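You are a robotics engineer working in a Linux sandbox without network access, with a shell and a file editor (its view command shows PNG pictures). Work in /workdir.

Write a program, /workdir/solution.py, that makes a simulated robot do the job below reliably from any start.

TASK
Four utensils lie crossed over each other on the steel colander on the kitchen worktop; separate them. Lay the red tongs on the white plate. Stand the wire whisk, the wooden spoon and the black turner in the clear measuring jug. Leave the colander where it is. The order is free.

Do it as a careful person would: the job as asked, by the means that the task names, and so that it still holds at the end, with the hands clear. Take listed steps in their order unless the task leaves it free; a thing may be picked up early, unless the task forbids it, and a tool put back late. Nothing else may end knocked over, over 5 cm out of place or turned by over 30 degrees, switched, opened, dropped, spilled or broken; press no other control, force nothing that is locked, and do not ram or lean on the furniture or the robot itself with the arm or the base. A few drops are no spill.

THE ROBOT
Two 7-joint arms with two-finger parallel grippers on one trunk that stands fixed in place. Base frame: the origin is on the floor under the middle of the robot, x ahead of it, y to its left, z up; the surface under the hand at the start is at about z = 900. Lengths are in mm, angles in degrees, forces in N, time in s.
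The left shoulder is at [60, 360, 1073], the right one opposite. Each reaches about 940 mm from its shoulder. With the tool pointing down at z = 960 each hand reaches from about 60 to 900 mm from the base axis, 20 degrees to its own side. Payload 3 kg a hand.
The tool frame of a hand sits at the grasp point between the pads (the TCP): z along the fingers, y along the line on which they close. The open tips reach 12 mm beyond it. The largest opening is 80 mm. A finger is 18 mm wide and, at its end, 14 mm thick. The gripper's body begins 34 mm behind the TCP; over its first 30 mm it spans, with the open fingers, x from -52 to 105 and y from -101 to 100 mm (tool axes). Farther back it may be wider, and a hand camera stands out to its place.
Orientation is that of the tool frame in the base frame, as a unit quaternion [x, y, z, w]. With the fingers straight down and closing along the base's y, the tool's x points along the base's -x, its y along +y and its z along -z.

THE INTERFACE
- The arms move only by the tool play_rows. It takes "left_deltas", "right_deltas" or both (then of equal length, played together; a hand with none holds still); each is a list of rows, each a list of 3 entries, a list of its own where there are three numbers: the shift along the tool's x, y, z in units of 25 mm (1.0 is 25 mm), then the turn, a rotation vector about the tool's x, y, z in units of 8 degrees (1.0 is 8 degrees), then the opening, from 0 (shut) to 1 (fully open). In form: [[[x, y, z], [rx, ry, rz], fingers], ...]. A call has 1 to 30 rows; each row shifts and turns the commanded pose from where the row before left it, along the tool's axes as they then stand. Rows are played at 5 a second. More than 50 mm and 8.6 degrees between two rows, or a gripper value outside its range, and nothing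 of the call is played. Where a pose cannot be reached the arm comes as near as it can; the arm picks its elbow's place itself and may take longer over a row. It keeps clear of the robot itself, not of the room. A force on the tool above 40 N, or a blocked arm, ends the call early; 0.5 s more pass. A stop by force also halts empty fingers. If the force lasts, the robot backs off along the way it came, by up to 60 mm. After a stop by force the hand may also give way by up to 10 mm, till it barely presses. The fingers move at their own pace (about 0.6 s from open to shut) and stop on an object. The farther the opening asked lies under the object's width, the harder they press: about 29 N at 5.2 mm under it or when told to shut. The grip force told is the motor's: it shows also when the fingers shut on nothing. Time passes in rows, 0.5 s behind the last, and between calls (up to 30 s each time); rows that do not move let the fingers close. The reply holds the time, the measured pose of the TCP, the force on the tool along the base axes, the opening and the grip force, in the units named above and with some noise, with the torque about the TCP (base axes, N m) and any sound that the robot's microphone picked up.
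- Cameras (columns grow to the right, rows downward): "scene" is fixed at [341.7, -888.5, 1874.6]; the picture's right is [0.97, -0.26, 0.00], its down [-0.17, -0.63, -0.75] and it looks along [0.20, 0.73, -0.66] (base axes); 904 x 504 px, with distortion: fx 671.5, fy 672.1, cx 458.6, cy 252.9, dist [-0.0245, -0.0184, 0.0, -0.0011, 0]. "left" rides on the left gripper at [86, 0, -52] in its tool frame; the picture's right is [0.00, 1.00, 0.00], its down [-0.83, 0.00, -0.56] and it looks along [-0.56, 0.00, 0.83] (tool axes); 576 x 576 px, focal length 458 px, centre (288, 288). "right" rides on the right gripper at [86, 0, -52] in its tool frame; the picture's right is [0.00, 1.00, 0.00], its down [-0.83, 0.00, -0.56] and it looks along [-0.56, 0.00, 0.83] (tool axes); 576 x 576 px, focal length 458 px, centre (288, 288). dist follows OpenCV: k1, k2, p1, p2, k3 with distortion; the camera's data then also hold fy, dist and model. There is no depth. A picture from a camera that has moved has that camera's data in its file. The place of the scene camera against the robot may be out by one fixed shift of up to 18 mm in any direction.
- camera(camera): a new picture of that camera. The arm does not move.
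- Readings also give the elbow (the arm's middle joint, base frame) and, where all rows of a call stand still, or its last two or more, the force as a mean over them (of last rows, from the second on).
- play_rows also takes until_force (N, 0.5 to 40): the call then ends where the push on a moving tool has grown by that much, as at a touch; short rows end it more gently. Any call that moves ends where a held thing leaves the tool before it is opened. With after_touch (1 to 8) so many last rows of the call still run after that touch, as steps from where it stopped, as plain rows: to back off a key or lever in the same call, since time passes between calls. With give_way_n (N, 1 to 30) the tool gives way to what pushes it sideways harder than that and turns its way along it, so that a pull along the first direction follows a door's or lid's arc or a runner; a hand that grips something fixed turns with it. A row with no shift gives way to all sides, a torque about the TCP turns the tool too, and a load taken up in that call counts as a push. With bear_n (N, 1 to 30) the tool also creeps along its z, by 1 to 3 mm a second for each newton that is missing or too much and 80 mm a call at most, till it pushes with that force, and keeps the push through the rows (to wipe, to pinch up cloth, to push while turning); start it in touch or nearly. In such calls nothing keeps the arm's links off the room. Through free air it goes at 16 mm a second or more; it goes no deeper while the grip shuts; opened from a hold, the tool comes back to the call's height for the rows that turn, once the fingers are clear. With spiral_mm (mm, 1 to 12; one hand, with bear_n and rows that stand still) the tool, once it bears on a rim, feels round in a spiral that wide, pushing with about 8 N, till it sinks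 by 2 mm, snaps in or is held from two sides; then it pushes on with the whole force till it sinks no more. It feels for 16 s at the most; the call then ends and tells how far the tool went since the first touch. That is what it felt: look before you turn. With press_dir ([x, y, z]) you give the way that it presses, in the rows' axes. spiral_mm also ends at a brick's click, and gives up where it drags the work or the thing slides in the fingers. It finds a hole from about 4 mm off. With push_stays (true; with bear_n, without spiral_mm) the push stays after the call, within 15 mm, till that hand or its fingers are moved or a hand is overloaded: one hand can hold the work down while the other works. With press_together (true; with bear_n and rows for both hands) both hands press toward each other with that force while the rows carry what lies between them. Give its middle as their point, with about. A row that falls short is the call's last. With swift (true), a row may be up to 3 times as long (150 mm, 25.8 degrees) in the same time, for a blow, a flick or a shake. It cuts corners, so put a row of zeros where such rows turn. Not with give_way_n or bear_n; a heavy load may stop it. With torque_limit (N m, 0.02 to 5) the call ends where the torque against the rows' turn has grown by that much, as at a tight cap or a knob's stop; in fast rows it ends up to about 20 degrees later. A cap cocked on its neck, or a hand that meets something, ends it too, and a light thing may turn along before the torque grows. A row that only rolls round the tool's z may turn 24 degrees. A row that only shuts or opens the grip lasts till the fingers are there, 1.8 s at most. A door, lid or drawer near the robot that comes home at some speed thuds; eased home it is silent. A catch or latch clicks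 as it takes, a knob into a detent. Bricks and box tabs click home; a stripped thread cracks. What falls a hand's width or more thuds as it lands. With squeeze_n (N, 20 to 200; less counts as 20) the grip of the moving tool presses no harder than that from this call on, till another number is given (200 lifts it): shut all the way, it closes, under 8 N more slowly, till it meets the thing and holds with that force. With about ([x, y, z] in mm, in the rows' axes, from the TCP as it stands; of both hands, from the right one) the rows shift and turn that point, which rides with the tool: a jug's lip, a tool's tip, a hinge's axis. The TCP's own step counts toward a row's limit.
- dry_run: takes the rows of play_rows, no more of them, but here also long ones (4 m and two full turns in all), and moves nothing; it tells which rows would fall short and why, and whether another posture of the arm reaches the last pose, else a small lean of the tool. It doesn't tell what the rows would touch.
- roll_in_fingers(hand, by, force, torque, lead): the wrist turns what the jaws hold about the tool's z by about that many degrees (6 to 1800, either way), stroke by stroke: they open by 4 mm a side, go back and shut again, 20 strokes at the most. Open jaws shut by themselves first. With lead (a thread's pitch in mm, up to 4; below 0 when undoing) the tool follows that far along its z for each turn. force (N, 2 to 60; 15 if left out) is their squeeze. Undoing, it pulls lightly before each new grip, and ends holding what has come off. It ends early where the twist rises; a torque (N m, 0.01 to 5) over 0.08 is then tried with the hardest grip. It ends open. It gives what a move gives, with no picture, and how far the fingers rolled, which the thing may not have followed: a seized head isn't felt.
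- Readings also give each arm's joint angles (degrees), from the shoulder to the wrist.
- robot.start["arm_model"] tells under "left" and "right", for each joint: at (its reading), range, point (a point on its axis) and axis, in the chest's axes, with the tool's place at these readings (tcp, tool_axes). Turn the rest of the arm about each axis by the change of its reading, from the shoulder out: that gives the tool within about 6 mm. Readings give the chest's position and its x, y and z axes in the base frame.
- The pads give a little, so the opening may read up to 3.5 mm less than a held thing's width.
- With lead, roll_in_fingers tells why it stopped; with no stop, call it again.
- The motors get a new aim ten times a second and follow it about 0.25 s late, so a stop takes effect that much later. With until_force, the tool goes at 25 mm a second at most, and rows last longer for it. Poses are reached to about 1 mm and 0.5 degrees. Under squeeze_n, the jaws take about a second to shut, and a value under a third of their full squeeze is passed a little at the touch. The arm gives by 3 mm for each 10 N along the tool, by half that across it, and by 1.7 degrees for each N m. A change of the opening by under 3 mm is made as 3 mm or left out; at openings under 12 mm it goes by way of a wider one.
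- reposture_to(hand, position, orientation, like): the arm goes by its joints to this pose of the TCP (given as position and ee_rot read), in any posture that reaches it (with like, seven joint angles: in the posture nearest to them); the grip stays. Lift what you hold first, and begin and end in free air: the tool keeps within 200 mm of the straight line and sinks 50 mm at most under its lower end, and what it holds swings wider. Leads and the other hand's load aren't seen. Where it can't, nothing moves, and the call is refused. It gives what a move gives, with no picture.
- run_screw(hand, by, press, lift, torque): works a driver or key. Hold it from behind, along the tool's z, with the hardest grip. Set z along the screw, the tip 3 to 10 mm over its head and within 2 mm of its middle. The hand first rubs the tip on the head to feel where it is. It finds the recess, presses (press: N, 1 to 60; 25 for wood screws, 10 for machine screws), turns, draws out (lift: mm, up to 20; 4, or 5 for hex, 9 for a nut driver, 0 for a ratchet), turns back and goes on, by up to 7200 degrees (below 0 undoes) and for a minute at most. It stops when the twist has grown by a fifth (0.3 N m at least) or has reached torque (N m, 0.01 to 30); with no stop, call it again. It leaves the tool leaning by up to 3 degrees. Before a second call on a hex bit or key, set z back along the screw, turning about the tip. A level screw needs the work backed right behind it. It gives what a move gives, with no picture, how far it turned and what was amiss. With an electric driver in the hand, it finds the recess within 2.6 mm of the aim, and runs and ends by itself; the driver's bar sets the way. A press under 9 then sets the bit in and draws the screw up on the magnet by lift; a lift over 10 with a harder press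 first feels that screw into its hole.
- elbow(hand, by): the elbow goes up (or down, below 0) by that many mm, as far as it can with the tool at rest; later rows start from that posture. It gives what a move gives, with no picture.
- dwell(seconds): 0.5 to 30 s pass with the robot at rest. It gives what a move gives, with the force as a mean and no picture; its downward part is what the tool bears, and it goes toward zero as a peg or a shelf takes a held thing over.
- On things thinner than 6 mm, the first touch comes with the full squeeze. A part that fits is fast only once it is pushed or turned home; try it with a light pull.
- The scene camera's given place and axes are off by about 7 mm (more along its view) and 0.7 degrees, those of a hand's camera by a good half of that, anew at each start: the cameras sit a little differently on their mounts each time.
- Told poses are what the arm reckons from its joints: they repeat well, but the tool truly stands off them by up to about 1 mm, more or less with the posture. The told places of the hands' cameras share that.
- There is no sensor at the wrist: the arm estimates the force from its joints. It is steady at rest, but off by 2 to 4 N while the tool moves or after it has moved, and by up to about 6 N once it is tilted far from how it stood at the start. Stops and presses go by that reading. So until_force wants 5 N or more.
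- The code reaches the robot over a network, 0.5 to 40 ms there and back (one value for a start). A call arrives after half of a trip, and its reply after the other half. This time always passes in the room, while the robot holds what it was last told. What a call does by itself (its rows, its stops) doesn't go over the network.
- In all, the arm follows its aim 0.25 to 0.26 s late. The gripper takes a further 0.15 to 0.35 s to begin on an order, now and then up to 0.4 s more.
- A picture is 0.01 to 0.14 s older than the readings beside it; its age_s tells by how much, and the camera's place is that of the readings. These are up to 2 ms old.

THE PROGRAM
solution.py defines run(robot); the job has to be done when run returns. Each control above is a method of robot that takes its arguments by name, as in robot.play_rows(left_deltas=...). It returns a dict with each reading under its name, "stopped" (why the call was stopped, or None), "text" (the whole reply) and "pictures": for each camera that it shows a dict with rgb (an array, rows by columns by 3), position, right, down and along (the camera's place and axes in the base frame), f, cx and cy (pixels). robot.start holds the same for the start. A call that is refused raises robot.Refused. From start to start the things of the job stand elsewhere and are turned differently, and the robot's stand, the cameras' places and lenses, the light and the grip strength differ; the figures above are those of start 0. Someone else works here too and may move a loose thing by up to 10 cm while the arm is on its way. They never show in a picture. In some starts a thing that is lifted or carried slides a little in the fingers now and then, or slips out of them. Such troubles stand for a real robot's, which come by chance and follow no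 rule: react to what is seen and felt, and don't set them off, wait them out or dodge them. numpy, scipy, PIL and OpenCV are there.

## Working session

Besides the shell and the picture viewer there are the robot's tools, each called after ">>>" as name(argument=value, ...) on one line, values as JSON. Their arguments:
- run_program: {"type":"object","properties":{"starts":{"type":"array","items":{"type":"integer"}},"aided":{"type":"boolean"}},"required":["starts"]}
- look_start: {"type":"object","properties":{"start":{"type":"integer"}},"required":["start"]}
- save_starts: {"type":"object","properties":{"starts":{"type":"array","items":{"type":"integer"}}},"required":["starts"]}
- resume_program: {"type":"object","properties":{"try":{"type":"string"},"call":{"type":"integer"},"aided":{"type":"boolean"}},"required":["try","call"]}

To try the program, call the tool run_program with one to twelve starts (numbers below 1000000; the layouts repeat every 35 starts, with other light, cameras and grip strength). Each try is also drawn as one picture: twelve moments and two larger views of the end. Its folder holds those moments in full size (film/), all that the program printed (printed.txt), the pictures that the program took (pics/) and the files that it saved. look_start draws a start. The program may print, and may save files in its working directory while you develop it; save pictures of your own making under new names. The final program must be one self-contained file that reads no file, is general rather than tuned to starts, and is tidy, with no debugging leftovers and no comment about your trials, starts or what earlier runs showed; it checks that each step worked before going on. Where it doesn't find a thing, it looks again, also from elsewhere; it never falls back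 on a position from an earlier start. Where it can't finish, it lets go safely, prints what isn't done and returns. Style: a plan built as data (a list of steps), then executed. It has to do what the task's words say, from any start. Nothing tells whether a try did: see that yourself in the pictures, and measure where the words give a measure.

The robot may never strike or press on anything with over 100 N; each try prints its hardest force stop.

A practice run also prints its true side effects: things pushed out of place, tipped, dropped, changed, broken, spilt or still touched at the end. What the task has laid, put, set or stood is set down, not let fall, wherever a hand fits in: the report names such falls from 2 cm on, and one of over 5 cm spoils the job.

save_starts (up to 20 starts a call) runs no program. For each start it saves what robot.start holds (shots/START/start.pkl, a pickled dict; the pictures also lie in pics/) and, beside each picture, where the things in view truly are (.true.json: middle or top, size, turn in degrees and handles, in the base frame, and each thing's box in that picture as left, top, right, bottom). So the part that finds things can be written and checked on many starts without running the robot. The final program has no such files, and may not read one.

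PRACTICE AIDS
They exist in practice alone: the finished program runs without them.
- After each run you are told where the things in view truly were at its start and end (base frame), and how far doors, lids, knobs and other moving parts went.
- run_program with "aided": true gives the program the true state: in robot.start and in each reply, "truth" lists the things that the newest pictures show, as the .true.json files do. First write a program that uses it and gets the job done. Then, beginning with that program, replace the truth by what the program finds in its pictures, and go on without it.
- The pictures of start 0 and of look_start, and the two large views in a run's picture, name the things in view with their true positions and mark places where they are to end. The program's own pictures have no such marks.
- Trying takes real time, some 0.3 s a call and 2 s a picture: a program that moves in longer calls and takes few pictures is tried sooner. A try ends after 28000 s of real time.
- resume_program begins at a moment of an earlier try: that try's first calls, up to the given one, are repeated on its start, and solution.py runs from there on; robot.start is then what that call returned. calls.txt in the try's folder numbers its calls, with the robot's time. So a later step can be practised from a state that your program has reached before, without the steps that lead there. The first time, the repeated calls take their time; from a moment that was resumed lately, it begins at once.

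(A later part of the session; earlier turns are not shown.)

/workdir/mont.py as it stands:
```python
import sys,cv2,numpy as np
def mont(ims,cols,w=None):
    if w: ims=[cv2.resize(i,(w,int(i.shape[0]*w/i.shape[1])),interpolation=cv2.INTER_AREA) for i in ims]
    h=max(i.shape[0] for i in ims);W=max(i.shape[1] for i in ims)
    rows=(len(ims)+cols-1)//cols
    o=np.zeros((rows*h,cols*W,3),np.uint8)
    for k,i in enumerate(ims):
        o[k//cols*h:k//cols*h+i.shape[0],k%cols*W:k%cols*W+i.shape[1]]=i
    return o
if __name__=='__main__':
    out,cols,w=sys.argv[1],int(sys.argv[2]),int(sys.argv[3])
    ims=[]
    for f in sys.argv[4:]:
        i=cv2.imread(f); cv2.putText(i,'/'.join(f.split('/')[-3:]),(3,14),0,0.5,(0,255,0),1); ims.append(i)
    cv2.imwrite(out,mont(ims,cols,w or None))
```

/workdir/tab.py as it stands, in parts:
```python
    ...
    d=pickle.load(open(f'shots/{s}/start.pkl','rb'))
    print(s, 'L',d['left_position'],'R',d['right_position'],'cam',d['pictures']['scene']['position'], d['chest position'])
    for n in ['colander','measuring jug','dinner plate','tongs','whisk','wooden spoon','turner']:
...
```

View /workdir/v/a.png

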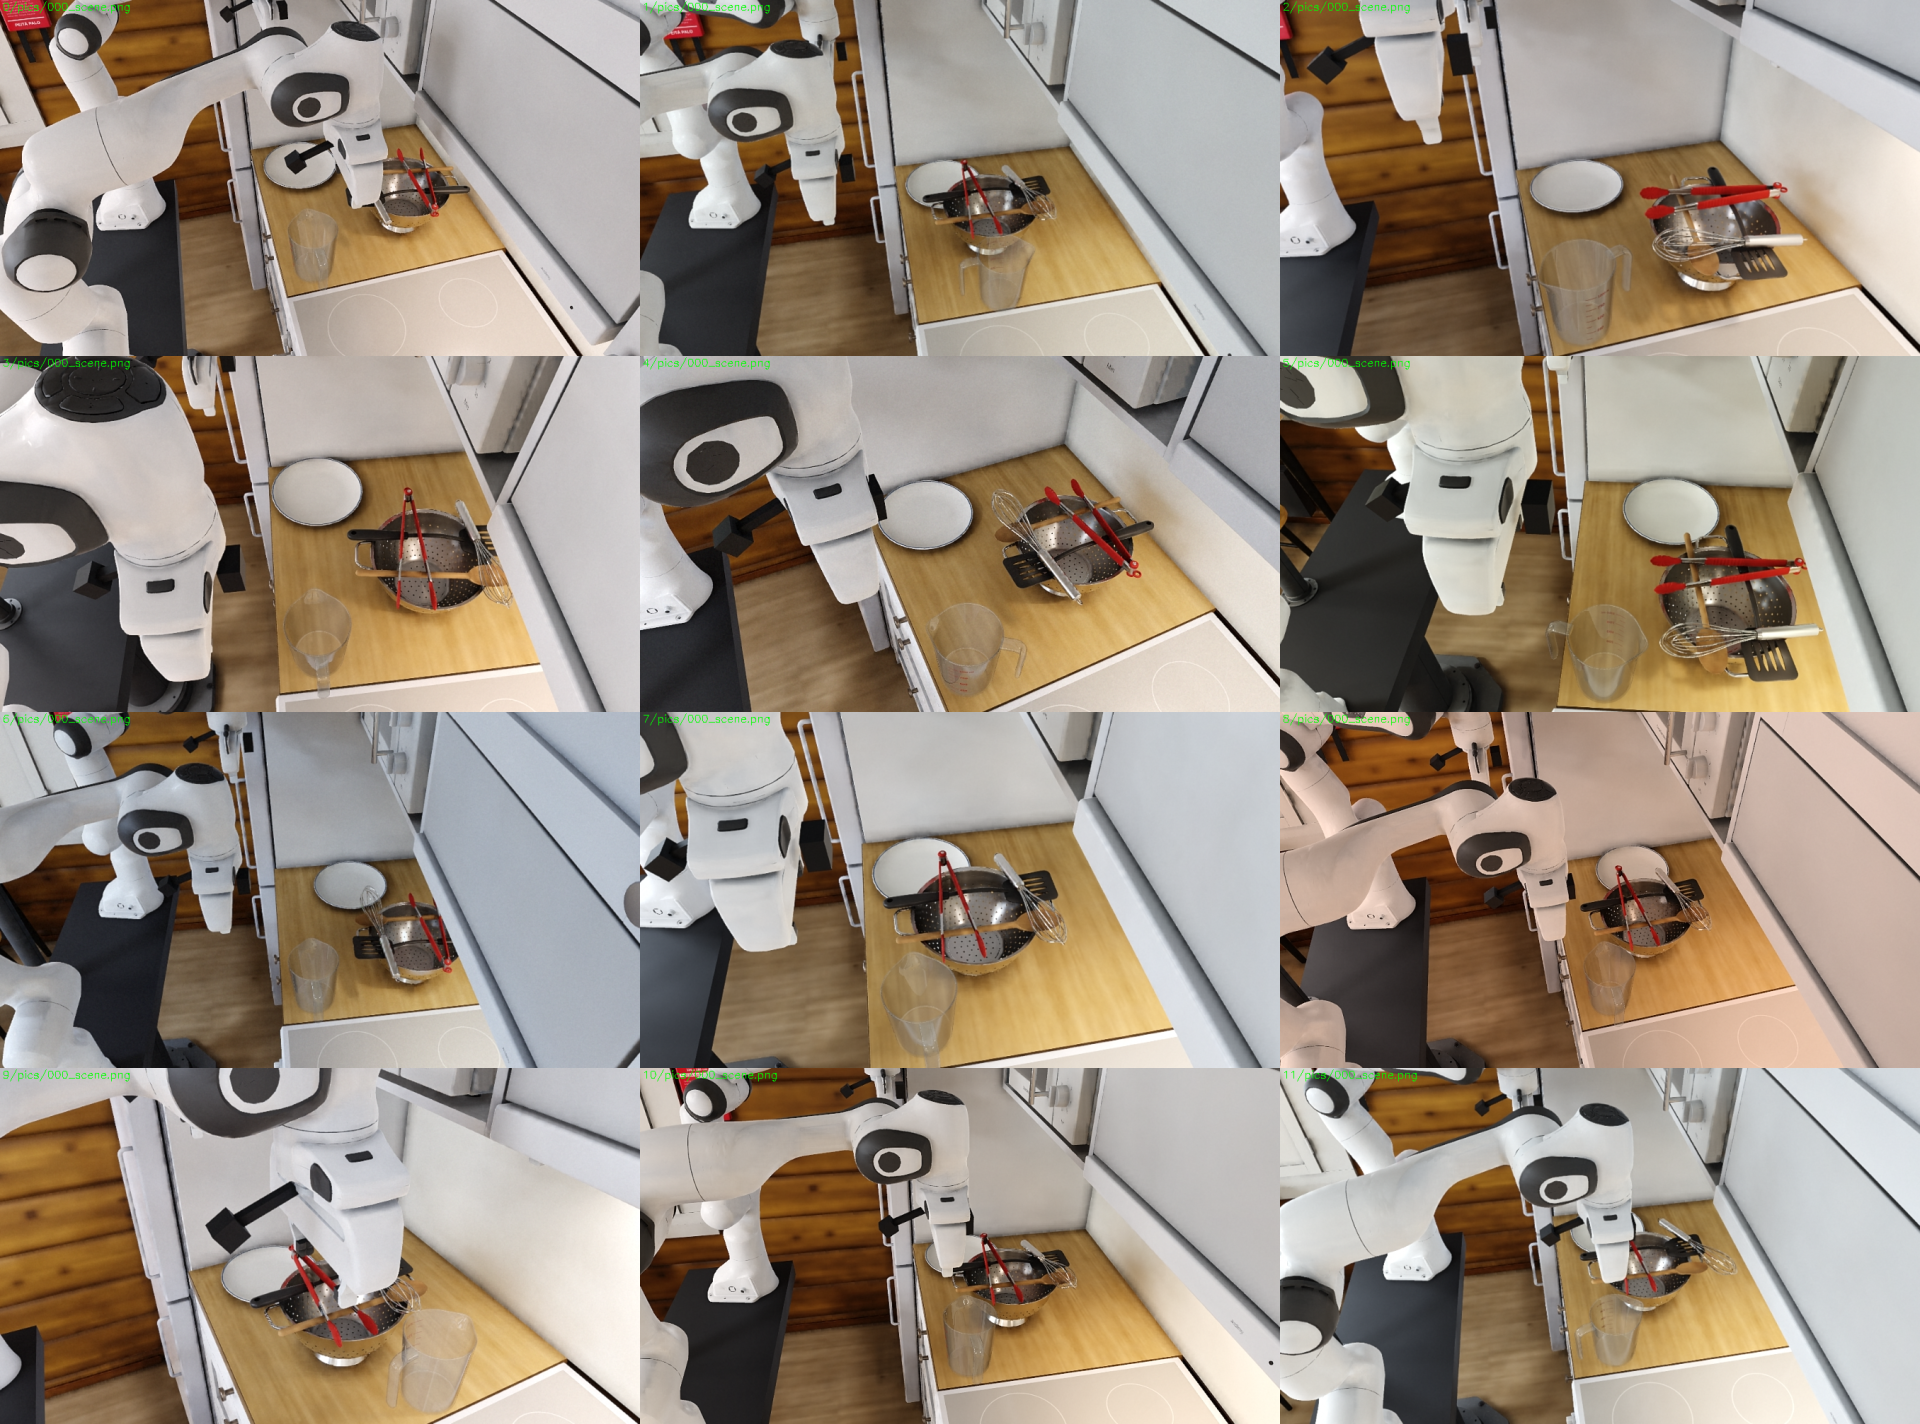

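```bash
cd /workdir; cat > tab2.py <<'E'
import json,pickle,numpy as np
def load(s):
    T={}
    for c in ('scene','left','right'):
        for t in json.load(open(f'shots/{s}/pics/000_{c}.true.json'))['things']: T[t['name']]=t
    return T
if __name__=='__main__':
  for s in range(37):
    T=load(s)
    c=T['colander'];a=np.radians(c['yaw']);R=np.array([[np.cos(a),np.sin(a)],[-np.sin(a),np.cos(a)]])
    off=None
    ref={'microwave door':(722,136),'hood light switch':(725,-280),'microwave power dial':(694,-89),'microwave timer dial':(694,-89)}
    for n in ref:
        if n in T: off=np.round(np.array(T[n]['centre'][:2])-ref[n]).astype(int)
    w=T['whisk']
    f=lambda n:[int(x) for x in T[n]['centre'][:2]]+[int(T[n]['yaw'])] if n in T else None
    rel=lambda n:[int(x) for x in R@(np.array(T[n]['centre'][:2])-c['centre'][:2])]+[int((T[n]['yaw']-c['yaw']+180)%360-180),T[n]['tilt']]
    print(s,'off',off,'col',f('colander'),'jug',f('measuring jug'),'pl',f('dinner plate'),'| wh',rel('whisk'),'to',rel('tongs'),'sp',rel('wooden spoon'),'tu',rel('turner'))
E
python3 tab2.py | tr -d ' ' | sed 's/\]/] /g'
```

```text
0off[00] col[807,-39,170] jug[524,-165,-90] pl[580,245,-90] |wh[100,11,-70,105] to[-25,4,-89,3] sp[0,-48,0,6] tu[0,39,0,2] 
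1offNonecol[810,-90,0] jug[777,-280,-178] pl[730,145,-90] |wh[89,3,-79,142] to[-25,5,-90,3] sp[0,-50,0,6] tu[1,39,0,2] 
2off[150-100] col[923,-198,-100] jug[666,-261,18] pl[730,145,-90] |wh[88,2,-79,142] to[-25,4,-90,3] sp[0,-49,0,6] tu[1,39,0,2] 
3off[100-100] col[863,-120,-9] jug[624,-265,-90] pl[663,173,-170] |wh[88,2,-78,142] to[-24,4,-90,3] sp[0,-49,0,6] tu[0,39,0,2] 
4off[100-50] col[891,-62,180] jug[614,-198,-36] pl[672,216,-10] |wh[89,2,-79,142] to[-25,4,-90,3] sp[0,-49,0,6] tu[0,40,-1,2] 
5off[100-100] col[832,-161,-85] jug[607,-259,167] pl[758,169,-151] |wh[88,3,-79,142] to[-24,4,-90,3] sp[0,-49,0,6] tu[0,39,0,2] 
6off[100-99] col[891,-179,177] jug[624,-265,-90] pl[779,155,-2] |wh[88,3,-79,142] to[-25,4,-90,3] sp[0,-49,0,6] tu[0,39,0,2] 
7off[100-50] col[760,-40,0] jug[641,-214,-86] pl[680,195,-90] |wh[91,5,-77,142] to[-27,6,-90,4] sp[0,-49,0,6] tu[1,39,0,2] 
8off[150-100] col[810,-90,0] jug[674,-265,-90] pl[850,177,0] |wh[89,3,-79,142] to[-25,5,-90,3] sp[0,-50,0,6] tu[1,39,0,2] 
9off[100-50] col[760,-40,0] jug[829,-218,-171] pl[711,220,-88] |wh[72,0,-96,166] to[-25,5,-90,3] sp[0,-50,0,1] tu[1,39,0,2] 
10off[150-99] col[810,-90,0] jug[674,-265,-90] pl[735,173,97] |wh[89,3,-79,142] to[-25,5,-90,3] sp[0,-49,0,6] tu[1,40,0,2] 
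11off[50-49] col[710,-40,0] jug[585,-212,-163] pl[655,220,-94] |wh[137,25,-64,3] to[-27,6,-90,4] sp[0,-48,0,15] tu[1,40,0,2] 
12off[00] col[836,-19,-178] jug[576,-60,-104] pl[580,245,-90] |wh[88,4,-80,151] to[-25,4,-89,3] sp[0,-49,0,6] tu[0,40,0,2] 
13offNonecol[810,-90,0] jug[674,-265,-90] pl[815,173,11] |wh[89,3,-79,142] to[-25,5,-90,3] sp[0,-49,0,6] tu[1,40,0,2] 
14off[50-100] col[710,-90,0] jug[569,-271,-168] pl[630,145,-90] |wh[89,3,-79,142] to[-25,5,-90,3] sp[0,-50,0,6] tu[1,39,0,2] 
15off[150-99] col[810,-90,0] jug[746,-270,-7] pl[730,145,-90] |wh[90,5,-80,154] to[-27,6,-90,4] sp[0,-49,0,6] tu[1,40,0,2] 
16off[150-100] col[810,-90,0] jug[724,-270,167] pl[730,145,-90] |wh[92,7,-78,153] to[-27,6,-90,4] sp[0,-49,0,6] tu[1,40,0,2] 
17off[100-100] col[760,-90,0] jug[624,-265,-90] pl[686,171,-90] |wh[89,3,-79,142] to[-25,5,-90,3] sp[0,-50,0,6] tu[1,39,0,2] 
18off[36553] col[781,513,-59] jug[639,296,-11] pl[503,729,-126] |wh[68,3,-91,93] to[-25,3,-90,3] sp[0,-50,0,0] tu[0,39,0,2] 
19off[150-150] col[810,-140,0] jug[674,-315,-90] pl[930,124,-179] |wh[89,3,-79,142] to[-25,5,-90,3] sp[0,-50,0,6] tu[1,39,0,2] 
20off[100-150] col[760,-140,0] jug[807,-323,3] pl[739,112,-88] |wh[101,12,-70,106] to[-25,5,-90,3] sp[0,-50,0,6] tu[1,39,0,2] 
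21off[-5050] col[791,80,-85] jug[558,-119,-170] pl[530,295,-90] |wh[88,3,-79,142] to[-25,4,-90,3] sp[0,-49,0,6] tu[0,39,0,2] 
22off[50-100] col[886,-9,-90] jug[595,-150,-122] pl[630,145,-90] |wh[89,1,-79,142] to[-25,5,-90,3] sp[0,-49,0,6] tu[1,40,-1,2] 
23off[100-49] col[760,-40,0] jug[624,-215,-90] pl[668,220,-9] |wh[89,3,-79,142] to[-25,5,-90,3] sp[0,-49,0,6] tu[1,40,0,2] 
24off[100-100] col[823,-170,-101] jug[607,-266,-173] pl[717,167,-85] |wh[89,2,-79,142] to[-25,5,-90,3] sp[0,-50,0,6] tu[1,40,-1,2] 
25off[50-99] col[909,-175,164] jug[574,-265,-90] pl[630,145,-90] |wh[88,4,-80,151] to[-25,4,-89,3] sp[0,-49,0,6] tu[0,39,0,2] 
26off[100-150] col[760,-140,0] jug[612,-332,-2] pl[680,95,-90] |wh[89,3,-79,142] to[-25,5,-90,3] sp[0,-50,0,6] tu[1,39,0,2] 
27off[50-50] col[882,21,95] jug[545,-203,-93] pl[630,195,-90] |wh[88,2,-80,142] to[-25,5,-90,3] sp[0,-49,0,6] tu[0,40,-1,2] 
28offNonecol[872,-238,-1] jug[624,-266,-166] pl[680,145,-90] |wh[68,1,-92,92] to[-25,4,-90,3] sp[0,-51,0,0] tu[1,39,-1,2] 
29off[50-99] col[897,-136,8] jug[597,-62,2] pl[597,173,71] |wh[88,3,-79,142] to[-25,4,-90,3] sp[0,-49,0,6] tu[0,39,0,2] 
30off[100-100] col[872,-137,7] jug[624,-265,-90] pl[680,145,-90] |wh[88,3,-81,151] to[-25,5,-90,3] sp[0,-49,0,6] tu[0,39,-1,2] 
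31offNonecol[760,-90,0] jug[624,-265,-90] pl[707,159,178] |wh[89,3,-79,142] to[-25,5,-90,3] sp[0,-50,0,6] tu[1,39,0,2] 
32offNonecol[760,-40,0] jug[688,-231,177] pl[680,195,-90] |wh[89,3,-79,142] to[-25,5,-90,3] sp[0,-49,0,6] tu[1,40,0,2] 
33off[-5050] col[769,-34,-15] jug[460,-62,87] pl[717,316,-50] |wh[69,2,-92,93] to[-25,4,-90,3] sp[0,-49,0,0] tu[0,39,0,2] 
34off[150-50] col[879,-114,96] jug[674,-215,-90] pl[730,195,-90] |wh[88,2,-79,142] to[-25,4,-90,3] sp[0,-49,0,6] tu[1,39,-1,2] 
35off[01] col[807,-39,170] jug[524,-165,-90] pl[580,245,-90] |wh[100,11,-70,105] to[-25,4,-89,3] sp[0,-49,1,6] tu[0,39,0,2] 
36off[150-100] col[810,-90,0] jug[777,-280,-178] pl[730,145,-90] |wh[89,3,-79,142] to[-25,5,-90,3] sp[0,-50,0,6] tu[1,39,0,2] 
```

View /workdir/shots/2/pics/000_scene.png

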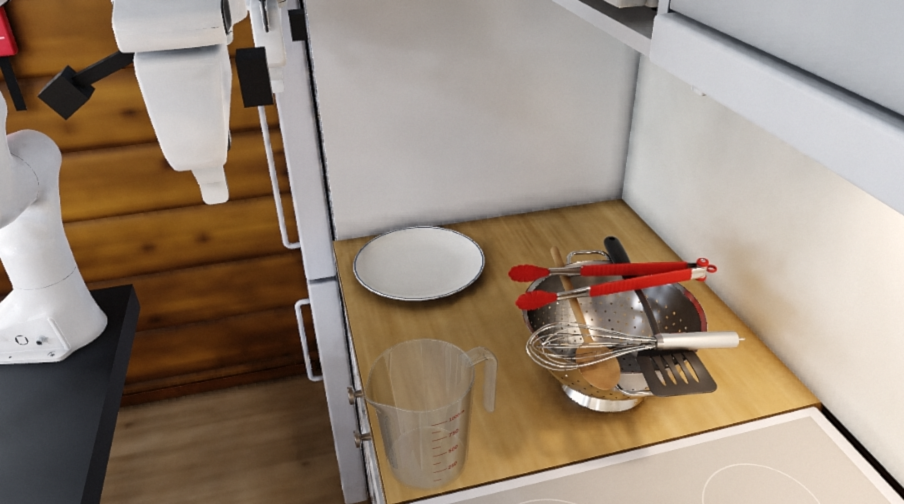

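```bash
cd /workdir; python3 mont.py v/a.png 3 640 shots/{18,21,22,25,27,33}/pics/000_scene.png; python3 mont.py v/b.png 4 420 shots/{18,21,22,25}/pics/000_{left,right}.png; cat shots/18/pics/000_*.true.json | tr '{' '\n' | cut -c1-260 | sort -u | head -30; python3 -c "
import pickle
d=pickle.load(open('shots/18/start.pkl','rb')); print(d['text'])"
```

```text
"name": "colander", "centre": [781.0, 513.0, 962.0], "size": [300.0, 236.0, 125.0], "yaw": -59.0, "tilt": 0, "foot_top_z": [900.0, 1025.0], "handles": [[857.0, 388.0, 1021.0], [704.0, 639.0, 1021.0]], "box": [160, 332, 379, 494]}, 
"name": "colander", "centre": [781.0, 513.0, 962.0], "size": [300.0, 236.0, 125.0], "yaw": -59.0, "tilt": 0, "foot_top_z": [900.0, 1025.0], "handles": [[857.0, 388.0, 1021.0], [704.0, 639.0, 1021.0]], "box": [531, 261, 711, 434]}, 
"name": "colander", "centre": [781.0, 513.0, 962.0], "size": [300.0, 236.0, 125.0], "yaw": -59.0, "tilt": 0, "foot_top_z": [900.0, 1025.0], "handles": [[857.0, 388.0, 1021.0], [704.0, 639.0, 1021.0]]}, 
"name": "dinner plate", "centre": [503.0, 729.0, 912.0], "size": [230.0, 219.0, 24.0], "yaw": -126.0, "tilt": 0, "foot_top_z": [900.0, 924.0], "box": [352, 67, 576, 278]}, 
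"name": "dinner plate", "centre": [503.0, 729.0, 912.0], "size": [230.0, 219.0, 24.0], "yaw": -126.0, "tilt": 0, "foot_top_z": [900.0, 924.0], "box": [439, 200, 566, 284]}, 
"name": "dinner plate", "centre": [503.0, 729.0, 912.0], "size": [230.0, 219.0, 24.0], "yaw": -126.0, "tilt": 0, "foot_top_z": [900.0, 924.0]}, 
"name": "measuring jug", "centre": [639.0, 296.0, 972.0], "size": [173.0, 120.0, 145.0], "yaw": -11.0, "tilt": 0, "foot_top_z": [900.0, 1045.0], "handles": [[718.0, 280.0, 980.0]], "box": [0, 237, 129, 407]}, 
"name": "measuring jug", "centre": [639.0, 296.0, 972.0], "size": [173.0, 120.0, 145.0], "yaw": -11.0, "tilt": 0, "foot_top_z": [900.0, 1045.0], "handles": [[718.0, 280.0, 980.0]], "box": [392, 359, 511, 495]}, 
"name": "measuring jug", "centre": [639.0, 296.0, 972.0], "size": [173.0, 120.0, 145.0], "yaw": -11.0, "tilt": 0, "foot_top_z": [900.0, 1045.0], "handles": [[718.0, 280.0, 980.0]], "box": [458, 187, 576, 378]}, 
"name": "microwave door", "centre": [591.0, 642.0, 1542.0], "handles": [[653.0, 506.0, 1542.0]], "moves": "turns", "axis": [0.0, 0.0, -1.0], "pivot": [463.0, 750.0, 1536.0], "now": 0.0, "shut_open": [0.0, 100.0], "box": [548, -10, 607, 41]}, 
"name": "microwave door", "centre": [591.0, 642.0, 1542.0], "handles": [[653.0, 506.0, 1542.0]], "moves": "turns", "axis": [0.0, 0.0, -1.0], "pivot": [463.0, 750.0, 1536.0], "now": 0.0, "shut_open": [0.0, 100.0]}, 
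"name": "microwave timer dial", "centre": [730.0, 464.0, 1500.0], "handles": [[730.0, 464.0, 1500.0]], "moves": "turns", "axis": [0.71, 0.71, 0.0], "pivot": [740.0, 473.0, 1500.0], "now": 0.0, "shut_open": [0.0, 300.0], "box": [602, -10, 652, 14]}]}
"name": "microwave timer dial", "centre": [730.0, 464.0, 1500.0], "handles": [[730.0, 464.0, 1500.0]], "moves": "turns", "axis": [0.71, 0.71, 0.0], "pivot": [740.0, 473.0, 1500.0], "now": 0.0, "shut_open": [0.0, 300.0]}]}
"name": "tongs", "centre": [771.0, 537.0, 1048.0], "size": [269.0, 45.0, 30.0], "yaw": -149.0, "tilt": 3, "foot_top_z": [1027.0, 1069.0], "handles": [[791.0, 566.0, 1050.0]], "box": [195, 378, 353, 517]}, 
"name": "tongs", "centre": [771.0, 537.0, 1048.0], "size": [269.0, 45.0, 30.0], "yaw": -149.0, "tilt": 3, "foot_top_z": [1027.0, 1069.0], "handles": [[791.0, 566.0, 1050.0]], "box": [525, 284, 726, 333]}, 
"name": "tongs", "centre": [771.0, 537.0, 1048.0], "size": [269.0, 45.0, 30.0], "yaw": -149.0, "tilt": 3, "foot_top_z": [1027.0, 1069.0], "handles": [[791.0, 566.0, 1050.0]]}, 
"name": "turner", "centre": [815.0, 533.0, 1032.0], "size": [327.0, 77.0, 19.0], "yaw": -59.0, "tilt": 2, "foot_top_z": [1020.0, 1045.0], "handles": [[760.0, 623.0, 1033.0]], "box": [159, 408, 404, 510]}, 
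"name": "turner", "centre": [815.0, 533.0, 1032.0], "size": [327.0, 77.0, 19.0], "yaw": -59.0, "tilt": 2, "foot_top_z": [1020.0, 1045.0], "handles": [[760.0, 623.0, 1033.0]], "box": [616, 247, 715, 438]}, 
"name": "turner", "centre": [815.0, 533.0, 1032.0], "size": [327.0, 77.0, 19.0], "yaw": -59.0, "tilt": 2, "foot_top_z": [1020.0, 1045.0], "handles": [[760.0, 623.0, 1033.0]]}, 
"name": "whisk", "centre": [819.0, 456.0, 1049.0], "size": [289.0, 56.0, 53.0], "yaw": -150.0, "tilt": 93, "foot_top_z": [997.0, 1101.0], "handles": [[882.0, 506.0, 1039.0]], "box": [125, 411, 286, 516]}, 
"name": "whisk", "centre": [819.0, 456.0, 1049.0], "size": [289.0, 56.0, 53.0], "yaw": -150.0, "tilt": 93, "foot_top_z": [997.0, 1101.0], "handles": [[882.0, 506.0, 1039.0]], "box": [526, 338, 741, 381]}, 
"name": "whisk", "centre": [819.0, 456.0, 1049.0], "size": [289.0, 56.0, 53.0], "yaw": -150.0, "tilt": 93, "foot_top_z": [997.0, 1101.0], "handles": [[882.0, 506.0, 1039.0]]}, 
"name": "wooden spoon", "centre": [738.0, 487.0, 1032.0], "size": [299.0, 48.0, 16.0], "yaw": -59.0, "tilt": 0, "foot_top_z": [1024.0, 1041.0], "handles": [[707.0, 538.0, 1031.0]], "box": [132, 366, 354, 468]}, 
"name": "wooden spoon", "centre": [738.0, 487.0, 1032.0], "size": [299.0, 48.0, 16.0], "yaw": -59.0, "tilt": 0, "foot_top_z": [1024.0, 1041.0], "handles": [[707.0, 538.0, 1031.0]], "box": [563, 257, 622, 429]}, 
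"name": "wooden spoon", "centre": [738.0, 487.0, 1032.0], "size": [299.0, 48.0, 16.0], "yaw": -59.0, "tilt": 0, "foot_top_z": [1024.0, 1041.0], "handles": [[707.0, 538.0, 1031.0]], "box": [569, 424, 576, 438]}, 
"time_s": 0.0, "things": [
time: 0.0
left_position: [407.2, 542.4, 1322.6]
left_ee_rot: [0.0, 1.0, 0.0, 0.0]
left_force: [0.0, 0.0, 0.0]
left_moment: [0.0, 0.0, 0.0]
left_grip_width: 80.0
left_finger_force: 0.2
left_joint angles: [-20.6, -26.1, -5.0, 107.8, -2.2, 98.2, -25.5]
left_elbow: [-4.1, 344.2, 1393.1]
right_position: [480.7, 61.8, 1299.9]
right_ee_rot: [0.0, 1.0, 0.0, 0.0]
right_force: [0.0, 0.0, 0.0]
right_moment: [0.0, 0.0, 0.0]
right_grip_width: 80.0
right_finger_force: 0.1
right_joint angles: [45.3, 10.9, -0.3, 70.5, 0.0, 98.6, 45.0]
right_elbow: [159.0, -260.0, 1367.9]
chest position: [0.1, -0.1, 1073.0]
chest axes: [[1.0, 0.0, 0.0], [0.0, 1.0, 0.0], [0.0, 0.0, 1.0]]
```

View /workdir/v/a.png

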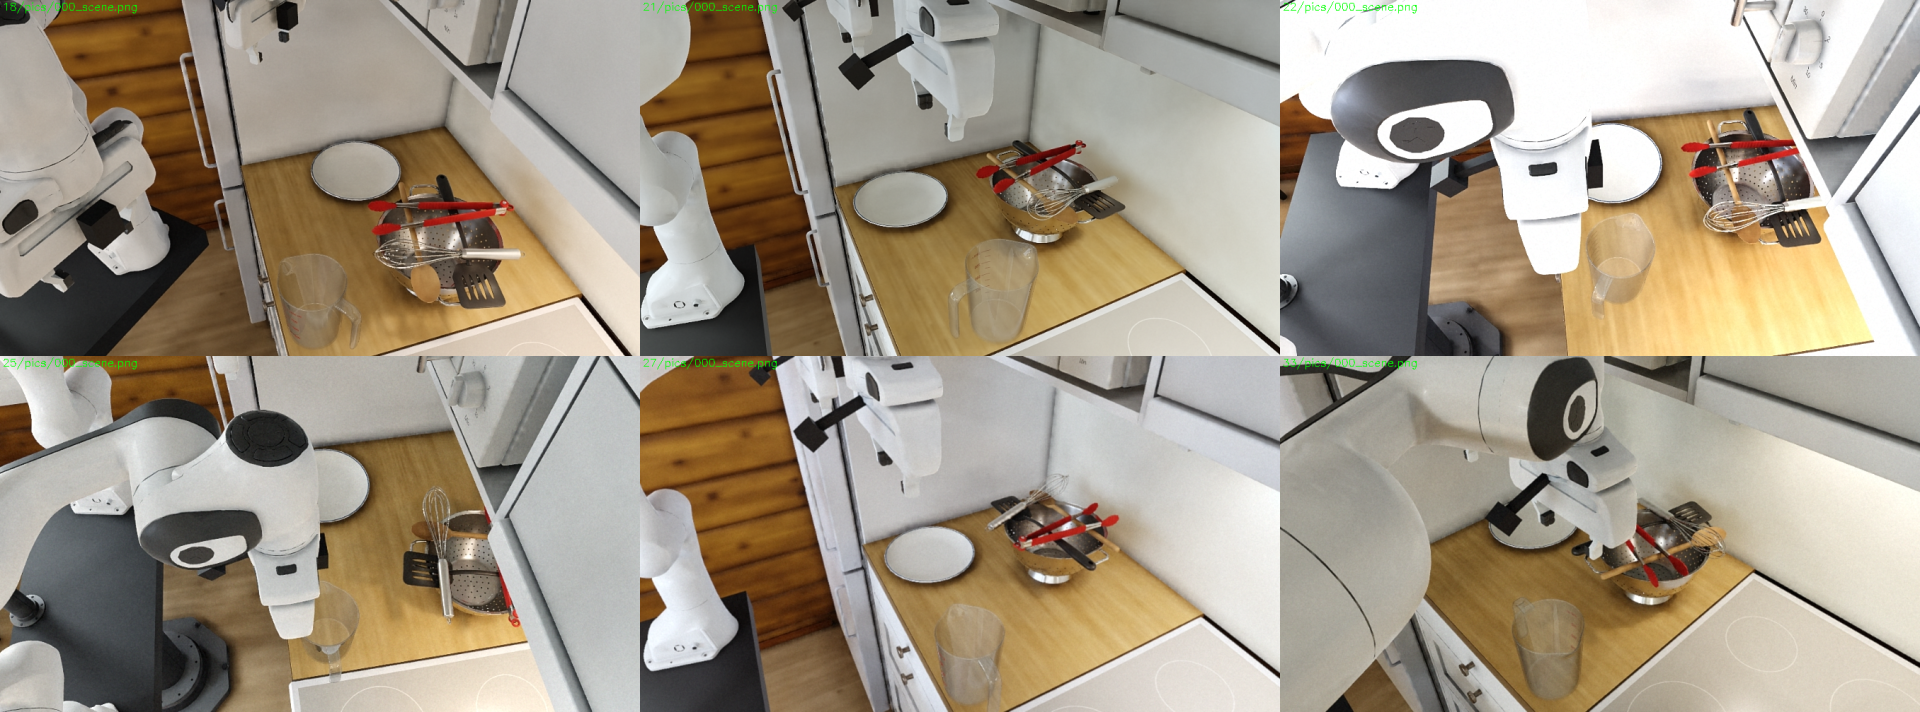

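View /workdir/v/b.png

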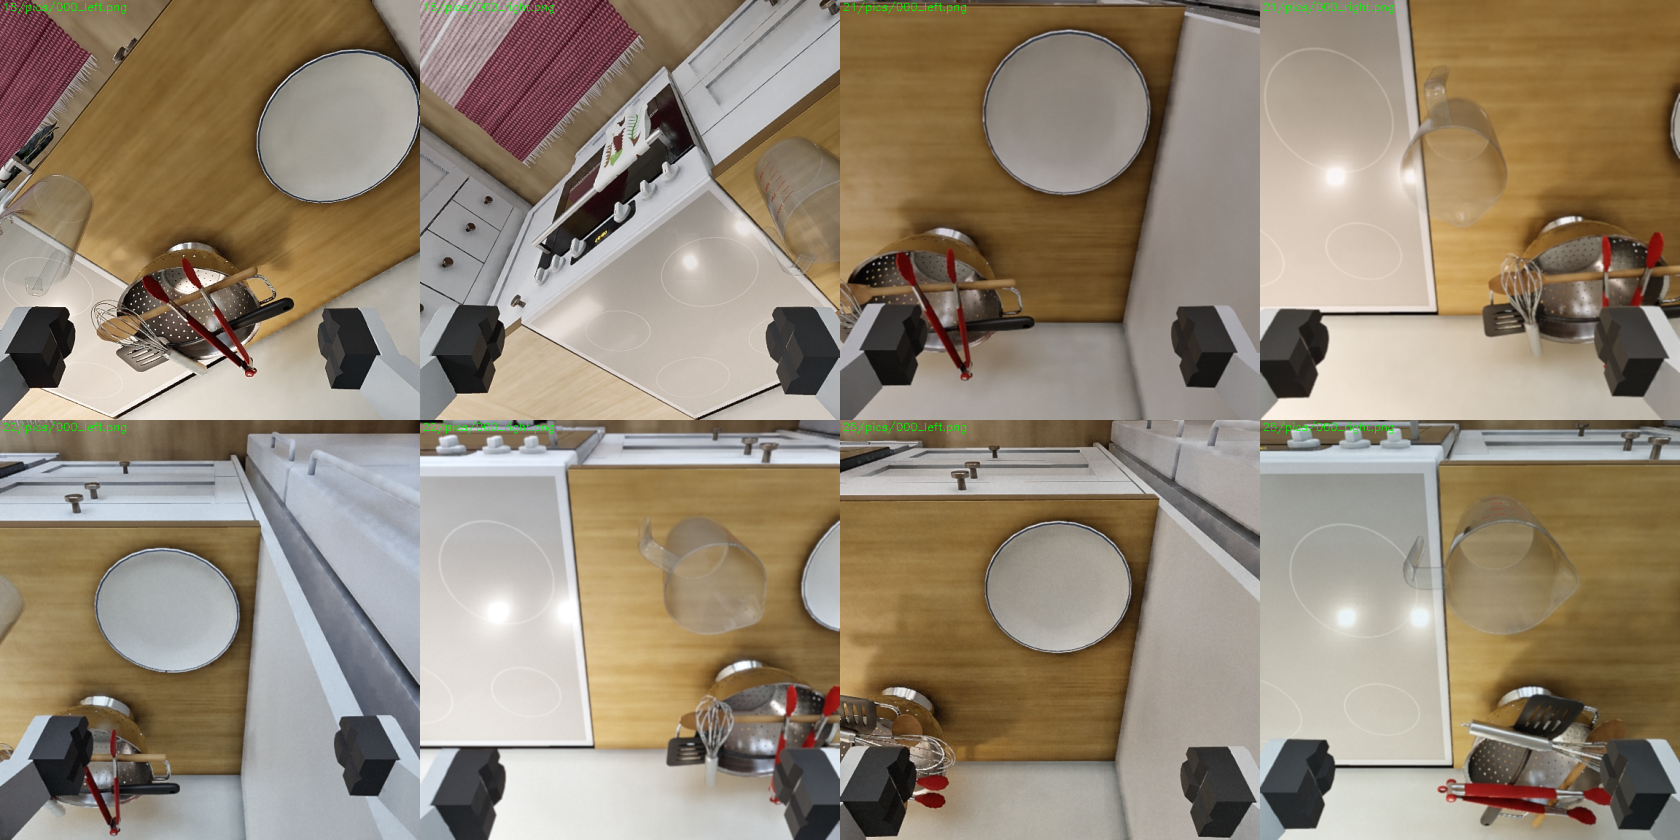

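```bash
cd /workdir; mkdir -p dev; cat > dev/kin.py <<'E'
import numpy as np
from scipy.spatial.transform import Rotation as Rot
DH=[(0,0,0),(0,0,-90),(0,316,90),(82.5,0,90),(-82.5,384,-90),(0,0,90),(88,0,90)]
SH={'left':np.array([60,360,1073.]),'right':np.array([60,-360,1073.])}
SG={'right':np.array([1,1,1,-1,1,-1,1.]),'left':np.array([-1,1,-1,-1,-1,-1,-1.])}
OF=np.array([0,0,0,0,0,180,0.])
LO=np.array([-164,-99,-164,6,-164,-33,-209.]);HI=np.array([164,99,164,174,164,179,119.])
def frames(hand,q):
    q=np.radians(np.asarray(q,float)*SG[hand]+OF)
    T=np.zeros(q.shape[:-1]+(4,4));T[...]=np.eye(4);T[...,:3,3]=SH[hand]
    out=[]
    for i,(a,d,al) in enumerate(DH):
        ca,sa=round(np.cos(np.radians(al))),round(np.sin(np.radians(al)))
        c,s=np.cos(q[...,i]),np.sin(q[...,i])
        A=np.zeros_like(T)
        A[...,0,0]=c;A[...,0,1]=-s;A[...,0,3]=a
        A[...,1,0]=s*ca;A[...,1,1]=c*ca;A[...,1,2]=-sa;A[...,1,3]=-d*sa
        A[...,2,0]=s*sa;A[...,2,1]=c*sa;A[...,2,2]=ca;A[...,2,3]=d*ca;A[...,3,3]=1
        T=T@A;out.append(T)
    E=np.diag([-1,-1,1,1.]);E[2,3]=207
    out.append(T@E)
    return np.stack(out,-3)
def fk(hand,q): return frames(hand,q)[...,7,:,:]
def ik(hand,T,q,it=200):
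    q=np.array(q,float)
    for _ in range(it):
        F=frames(hand,q);e=np.r_[(T[:3,3]-F[7,:3,3])/300,Rot.from_matrix(T[:3,:3]@F[7,:3,:3].T).as_rotvec()]
        if np.abs(e).max()<1e-4: return q
        z=F[:7,:3,2]*SG[hand][:,None];J=np.r_[np.cross(z,F[7,:3,3]-F[:7,:3,3]).T/300,z.T]
        dq=np.degrees(J.T@np.linalg.solve(J@J.T+1e-3*np.eye(6),e));dq*=min(1,10/np.abs(dq).max())
        q=np.clip(q+dq,LO+1,HI-1)
    return None
def pose(p,R):
    T=np.eye(4);T[:3,:3]=R;T[:3,3]=p;return T
def rd(r,h): return pose(r[h+'_position'],Rot.from_quat(r[h+'_ee_rot']).as_matrix())
def rows_to(T0,T1,g,step=35,turn=7):
    rv=Rot.from_matrix(T0[:3,:3].T@T1[:3,:3]).as_rotvec();d=T1[:3,3]-T0[:3,3]
    n=int(max(1,np.ceil(np.linalg.norm(d)/step),np.ceil(np.degrees(np.linalg.norm(rv))/turn)))
    R=T0[:3,:3].copy();rows=[]
    for i in range(n):
        rows.append([(R.T@d/n/25).tolist(),(np.degrees(rv)/n/8).tolist(),g]);R=R@Rot.from_rotvec(rv/n).as_matrix()
    return rows
DOWN=np.diag([-1,1,-1.])
def ori(pitch=0,yaw=0,roll=0):
    return Rot.from_euler('z',yaw,degrees=True).as_matrix()@Rot.from_euler('y',-pitch,degrees=True).as_matrix()@DOWN@Rot.from_euler('z',roll,degrees=True).as_matrix()
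E
python3 -c "
import sys;sys.path.insert(0,'dev')
from kin import *
import pickle
np.set_printoptions(precision=2,suppress=True)
for s in (0,1,18,33):
    d=pickle.load(open(f'shots/{s}/start.pkl','rb'))
    for h in ('left','right'):
        T=fk(h,d['arm_model'][h]['at']);M=rd(d,h)
        print(s,h,T[:3,3]-M[:3,3],np.degrees(Rot.from_matrix(T[:3,:3].T@M[:3,:3]).as_rotvec()), frames(h,d['arm_model'][h]['at'])[3,:3,3]-d[h+'_elbow'])
"
cat > solution.py <<'E'
import sys,pickle,time
sys.path.insert(0,'/workdir/dev')
import numpy as np
exec(open('/workdir/dev/kin.py').read())
np.set_printoptions(precision=1,suppress=True)
def run(robot):
    r=robot.start;log=[]
    def go(h,p,R):
        nonlocal r
        T=pose(p,R);rows=rows_to(rd(r,h),T,1.0)
        for i in range(0,len(rows),30):
            r=robot.play_rows(**{h+'_deltas':rows[i:i+30]})
        print(h,p,'->',r[h+'_position'],r[h+'_joint angles'],r['time'],r['stopped'],list(r.get('pictures',{})), fk(h,r[h+'_joint angles'])[:3,3])
    def pic(c):
        p=robot.camera(camera=c);log.append((c,p));return p
    go('right',[450,-300,1300],ori(30))
    print(r['text']);print(r.keys())
    p=pic('right');print(p.keys(),p['text'])
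    go('right',[420,-300,1300],ori(55));pic('right')
    go('right',[420,-100,1250],ori(55));pic('right')
    go('right',[450,-400,1150],ori(65,20));pic('right')
    go('right',[450,-400,1400],ori(50,20));pic('right');pic('scene')
    go('left',[400,230,1300],ori(55,-10));pic('left')
    go('left',[400,200,1150],ori(65,-10));pic('left')
    go('left',[350,100,1300],ori(45,20));pic('left');pic('scene')
    go('left',[300,300,1350],ori(0,0))
    q=np.array(r['right_joint angles'])
    for p,R,seed in (([450,-250,1300],ori(0),[0,-10,0,90,0,90,0]),([450,-250,1300],ori(0),[40,-10,-30,90,0,90,0]),([450,-250,1300],ori(0,0,-150),[40,-10,-30,90,0,90,-150]),([450,-250,1300],ori(0),[0,-10,0,90,0,90,0])):
        qq=ik('right',pose(p,R),seed)
        try:
            r=robot.reposture_to(hand='right',position=p,orientation=Rot.from_matrix(R).as_quat().tolist(),like=qq.tolist())
            print('rep',qq,r['right_joint angles'],r['right_position'],r['time'],r['stopped'],r['text'][:200].replace('\n',' | '))
        except robot.Refused as e: print('ref',e)
        go('right',[p[0],p[1]+50,p[2]],R)
    pickle.dump(log,open('log.pkl','wb'))
E
```

```text
0 left [-0.02  0.09 -0.15] [-0.05 -0.02  0.01] [-0.31 -0.23 -0.28]
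0 right [-0.17  0.08 -0.13] [0.01 0.02 0.01] [-0.07  0.3  -0.3 ]
1 left [0.01 0.1  0.28] [ 0.02 -0.02  0.01] [ 0.03 -0.26 -0.14]
1 right [0.09 0.19 0.11] [ 0.02 -0.    0.01] [0.04 0.35 0.13]
18 left [-0.1   0.15 -0.12] [ 0.   -0.   -0.04] [ 0.54 -0.46 -0.17]
18 right [ 0.06  0.19 -0.03] [-0.02  0.03  0.03] [ 0.1  -0.32 -0.1 ]
33 left [0.13 0.09 0.09] [ 0.01  0.02 -0.04] [ 0.03  0.16 -0.  ]
33 right [ 0.    0.18 -0.01] [0.03 0.03 0.01] [ 0.12 -0.01  0.08]
```

>>> run_program(starts=[0], aided=true)

```text
start 0: the program ran to its end; ended at 33 s after 27 calls; force stops 0; side effects: none; picture: runs/003_start0/film.png
truly, at the start (base frame, mm): tongs middle [831.0, -48.0, 1048.0], turned 81.0 degrees; dinner plate middle [580.0, 245.0, 912.0], turned -90.0 degrees; whisk middle [706.0, -33.0, 1048.0], turned 100.0 degrees; measuring jug middle [524.0, -165.0, 972.0], turned -90.0 degrees; wooden spoon middle [815.0, 9.0, 1032.0], turned 170.0 degrees; turner middle [800.0, -78.0, 1032.0], turned 170.0 degrees; colander middle [807.0, -39.0, 962.0], turned 170.0 degrees; microwave door middle [722.0, 136.0, 1542.0], turned to 0.0 degrees (shut 0.0, open 100.0); microwave timer dial middle [694.0, -89.0, 1500.0], turned to 0.0 degrees (shut 0.0, open 300.0)
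truly, at the end (base frame, mm): tongs middle [831.0, -48.0, 1048.0], turned 81.0 degrees; dinner plate middle [580.0, 245.0, 912.0], turned -90.0 degrees; whisk middle [706.0, -33.0, 1048.0], turned 100.0 degrees; measuring jug middle [524.0, -165.0, 972.0], turned -90.0 degrees; wooden spoon middle [815.0, 9.0, 1032.0], turned 170.0 degrees; turner middle [800.0, -78.0, 1032.0], turned 170.0 degrees; colander middle [807.0, -39.0, 962.0], turned 170.0 degrees; microwave timer dial middle [694.0, -89.0, 1500.0], turned to 0.0 degrees (shut 0.0, open 300.0)
truly, parts that move: microwave door turns from 0 (shut) to 100 (open) degrees: 0 at the start, 0 to 0 on the way, 0 at the end; microwave timer dial turns from 0 (shut) to 300 (open) degrees: 0 at the start, 0 to 0 on the way, 0 at the end; hood light switch turns from -7 (shut) to 7 (open) degrees: 7 at the start, 7 to 7 on the way, 7 at the end; hood fan slider slides from 0 (shut) to 60 (open) mm: 0 at the start, 0 to 0 on the way, 0 at the end; back left hob knob turns from 0 (shut) to 240 (open) degrees: 0 at the start, 0 to 0 on the way, 0 at the end; front left hob knob turns from 0 (shut) to 240 (open) degrees: 0 at the start, 0 to 0 on the way, 0 at the end; microwave power dial turns from 0 (shut) to 180 (open) degrees: 180 at the start, 180 to 180 on the way, 180 at the end; fridge door turns from 0 (shut) to 82 (open) degrees: 0 at the start, 0 to 0 on the way, 0 at the end
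[40.3, -60.2, -28.4, 129.7, -23.3, 56.2, -2.5] 9.7 None [] [ 449.9 -399.4 1400.8]
left [400, 230, 1300] -> [400.2, 230.2, 1299.7] [11.8, -63.5, 9.0, 156.4, -0.5, 32.3, 10.4] 11.9 None [] [ 400.3  230.5 1299.4]
left [400, 200, 1150] -> [399.4, 200.4, 1150.1] [1.9, -56.9, 10.9, 173.7, -64.0, -6.2, 71.4] 14.0 None [] [ 399.1  199.5 1149.8]
left [350, 100, 1300] -> [349.9, 98.9, 1299.2] [26.3, -43.3, 23.4, 132.2, -26.2, 70.6, 71.2] 16.0 None [] [ 349.9   99.2 1298.8]
left [300, 300, 1350] -> [300.3, 301.0, 1350.5] [37.9, -48.6, -10.6, 116.8, -8.4, 110.8, 27.8] 18.1 None [] [ 299.9  300.4 1350.6]
rep [  5.  -25.3   7.8 110.5   3.3  94.7  12.4] [5.1, -25.4, 7.8, 110.5, 3.2, 94.7, 12.6] [450.0, -250.1, 1299.8] 19.9 None time: 19.9 | left_position: [299.8, 301.2, 1350.9] | left_ee_rot: [-0.001, 1.0, -0.001, 0.003] | left_force: [-2.1, 0.1, 1.5] | left_moment: [0.07, -0.15, -0.12] | left_grip_width: 80.1 | left_finger_force: 0.1 | l
right [450, -200, 1300] -> [449.2, -199.5, 1300.7] [6.7, -22.9, 11.9, 107.9, 4.4, 94.5, 18.2] 20.8 None [] [ 449.5 -199.3 1301. ]
rep [ 40.5 -26.7 -17.9 110.3  -8.   95.2  23.8] [37.8, -26.4, -15.9, 110.4, -7.2, 95.0, 22.9] [450.1, -250.1, 1299.7] 22.4 None time: 22.4 | left_position: [299.7, 300.8, 1351.0] | left_ee_rot: [-0.001, 1.0, -0.002, 0.003] | left_force: [-0.7, 1.4, 0.9] | left_moment: [-0.12, 0.0, 0.01] | left_grip_width: 80.1 | left_finger_force: 0.1 | lef
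right [450, -200, 1300] -> [449.8, -199.8, 1300.0] [38.9, -22.8, -12.5, 107.8, -4.6, 94.7, 27.2] 23.3 None [] [ 449.7 -199.3 1300.3]
rep [  40.5  -26.7  -17.9  110.3   -8.    95.2 -126.2] [40.9, -26.8, -18.1, 110.3, -8.1, 95.3, -126.1] [449.9, -249.9, 1299.9] 27.7 None time: 27.7 | left_position: [299.8, 301.0, 1350.9] | left_ee_rot: [-0.001, 1.0, -0.002, 0.003] | left_force: [-1.5, 1.2, 1.8] | left_moment: [-0.1, -0.09, -0.07] | left_grip_width: 80.1 | left_finger_force: 0.1 | l
right [450, -200, 1300] -> [450.0, -200.4, 1300.0] [42.4, -23.2, -15.1, 107.9, -6.0, 94.7, -121.9] 28.6 None [] [ 450.2 -200.5 1299.9]
rep [  5.  -25.3   7.8 110.5   3.3  94.7  12.4] [5.9, -25.3, 7.2, 110.5, 3.2, 94.6, 12.6] [450.4, -249.8, 1299.8] 32.5 None time: 32.5 | left_position: [299.7, 300.9, 1350.9] | left_ee_rot: [-0.001, 1.0, -0.001, 0.003] | left_force: [-0.4, 0.2, 1.9] | left_moment: [-0.04, 0.19, 0.02] | left_grip_width: 80.1 | left_finger_force: 0.0 | le
right [450, -200, 1300] -> [449.4, -200.5, 1300.4] [7.4, -22.8, 11.4, 107.9, 4.1, 94.7, 18.2] 33.4 None [] [ 449.  -199.7 1300.3]
```

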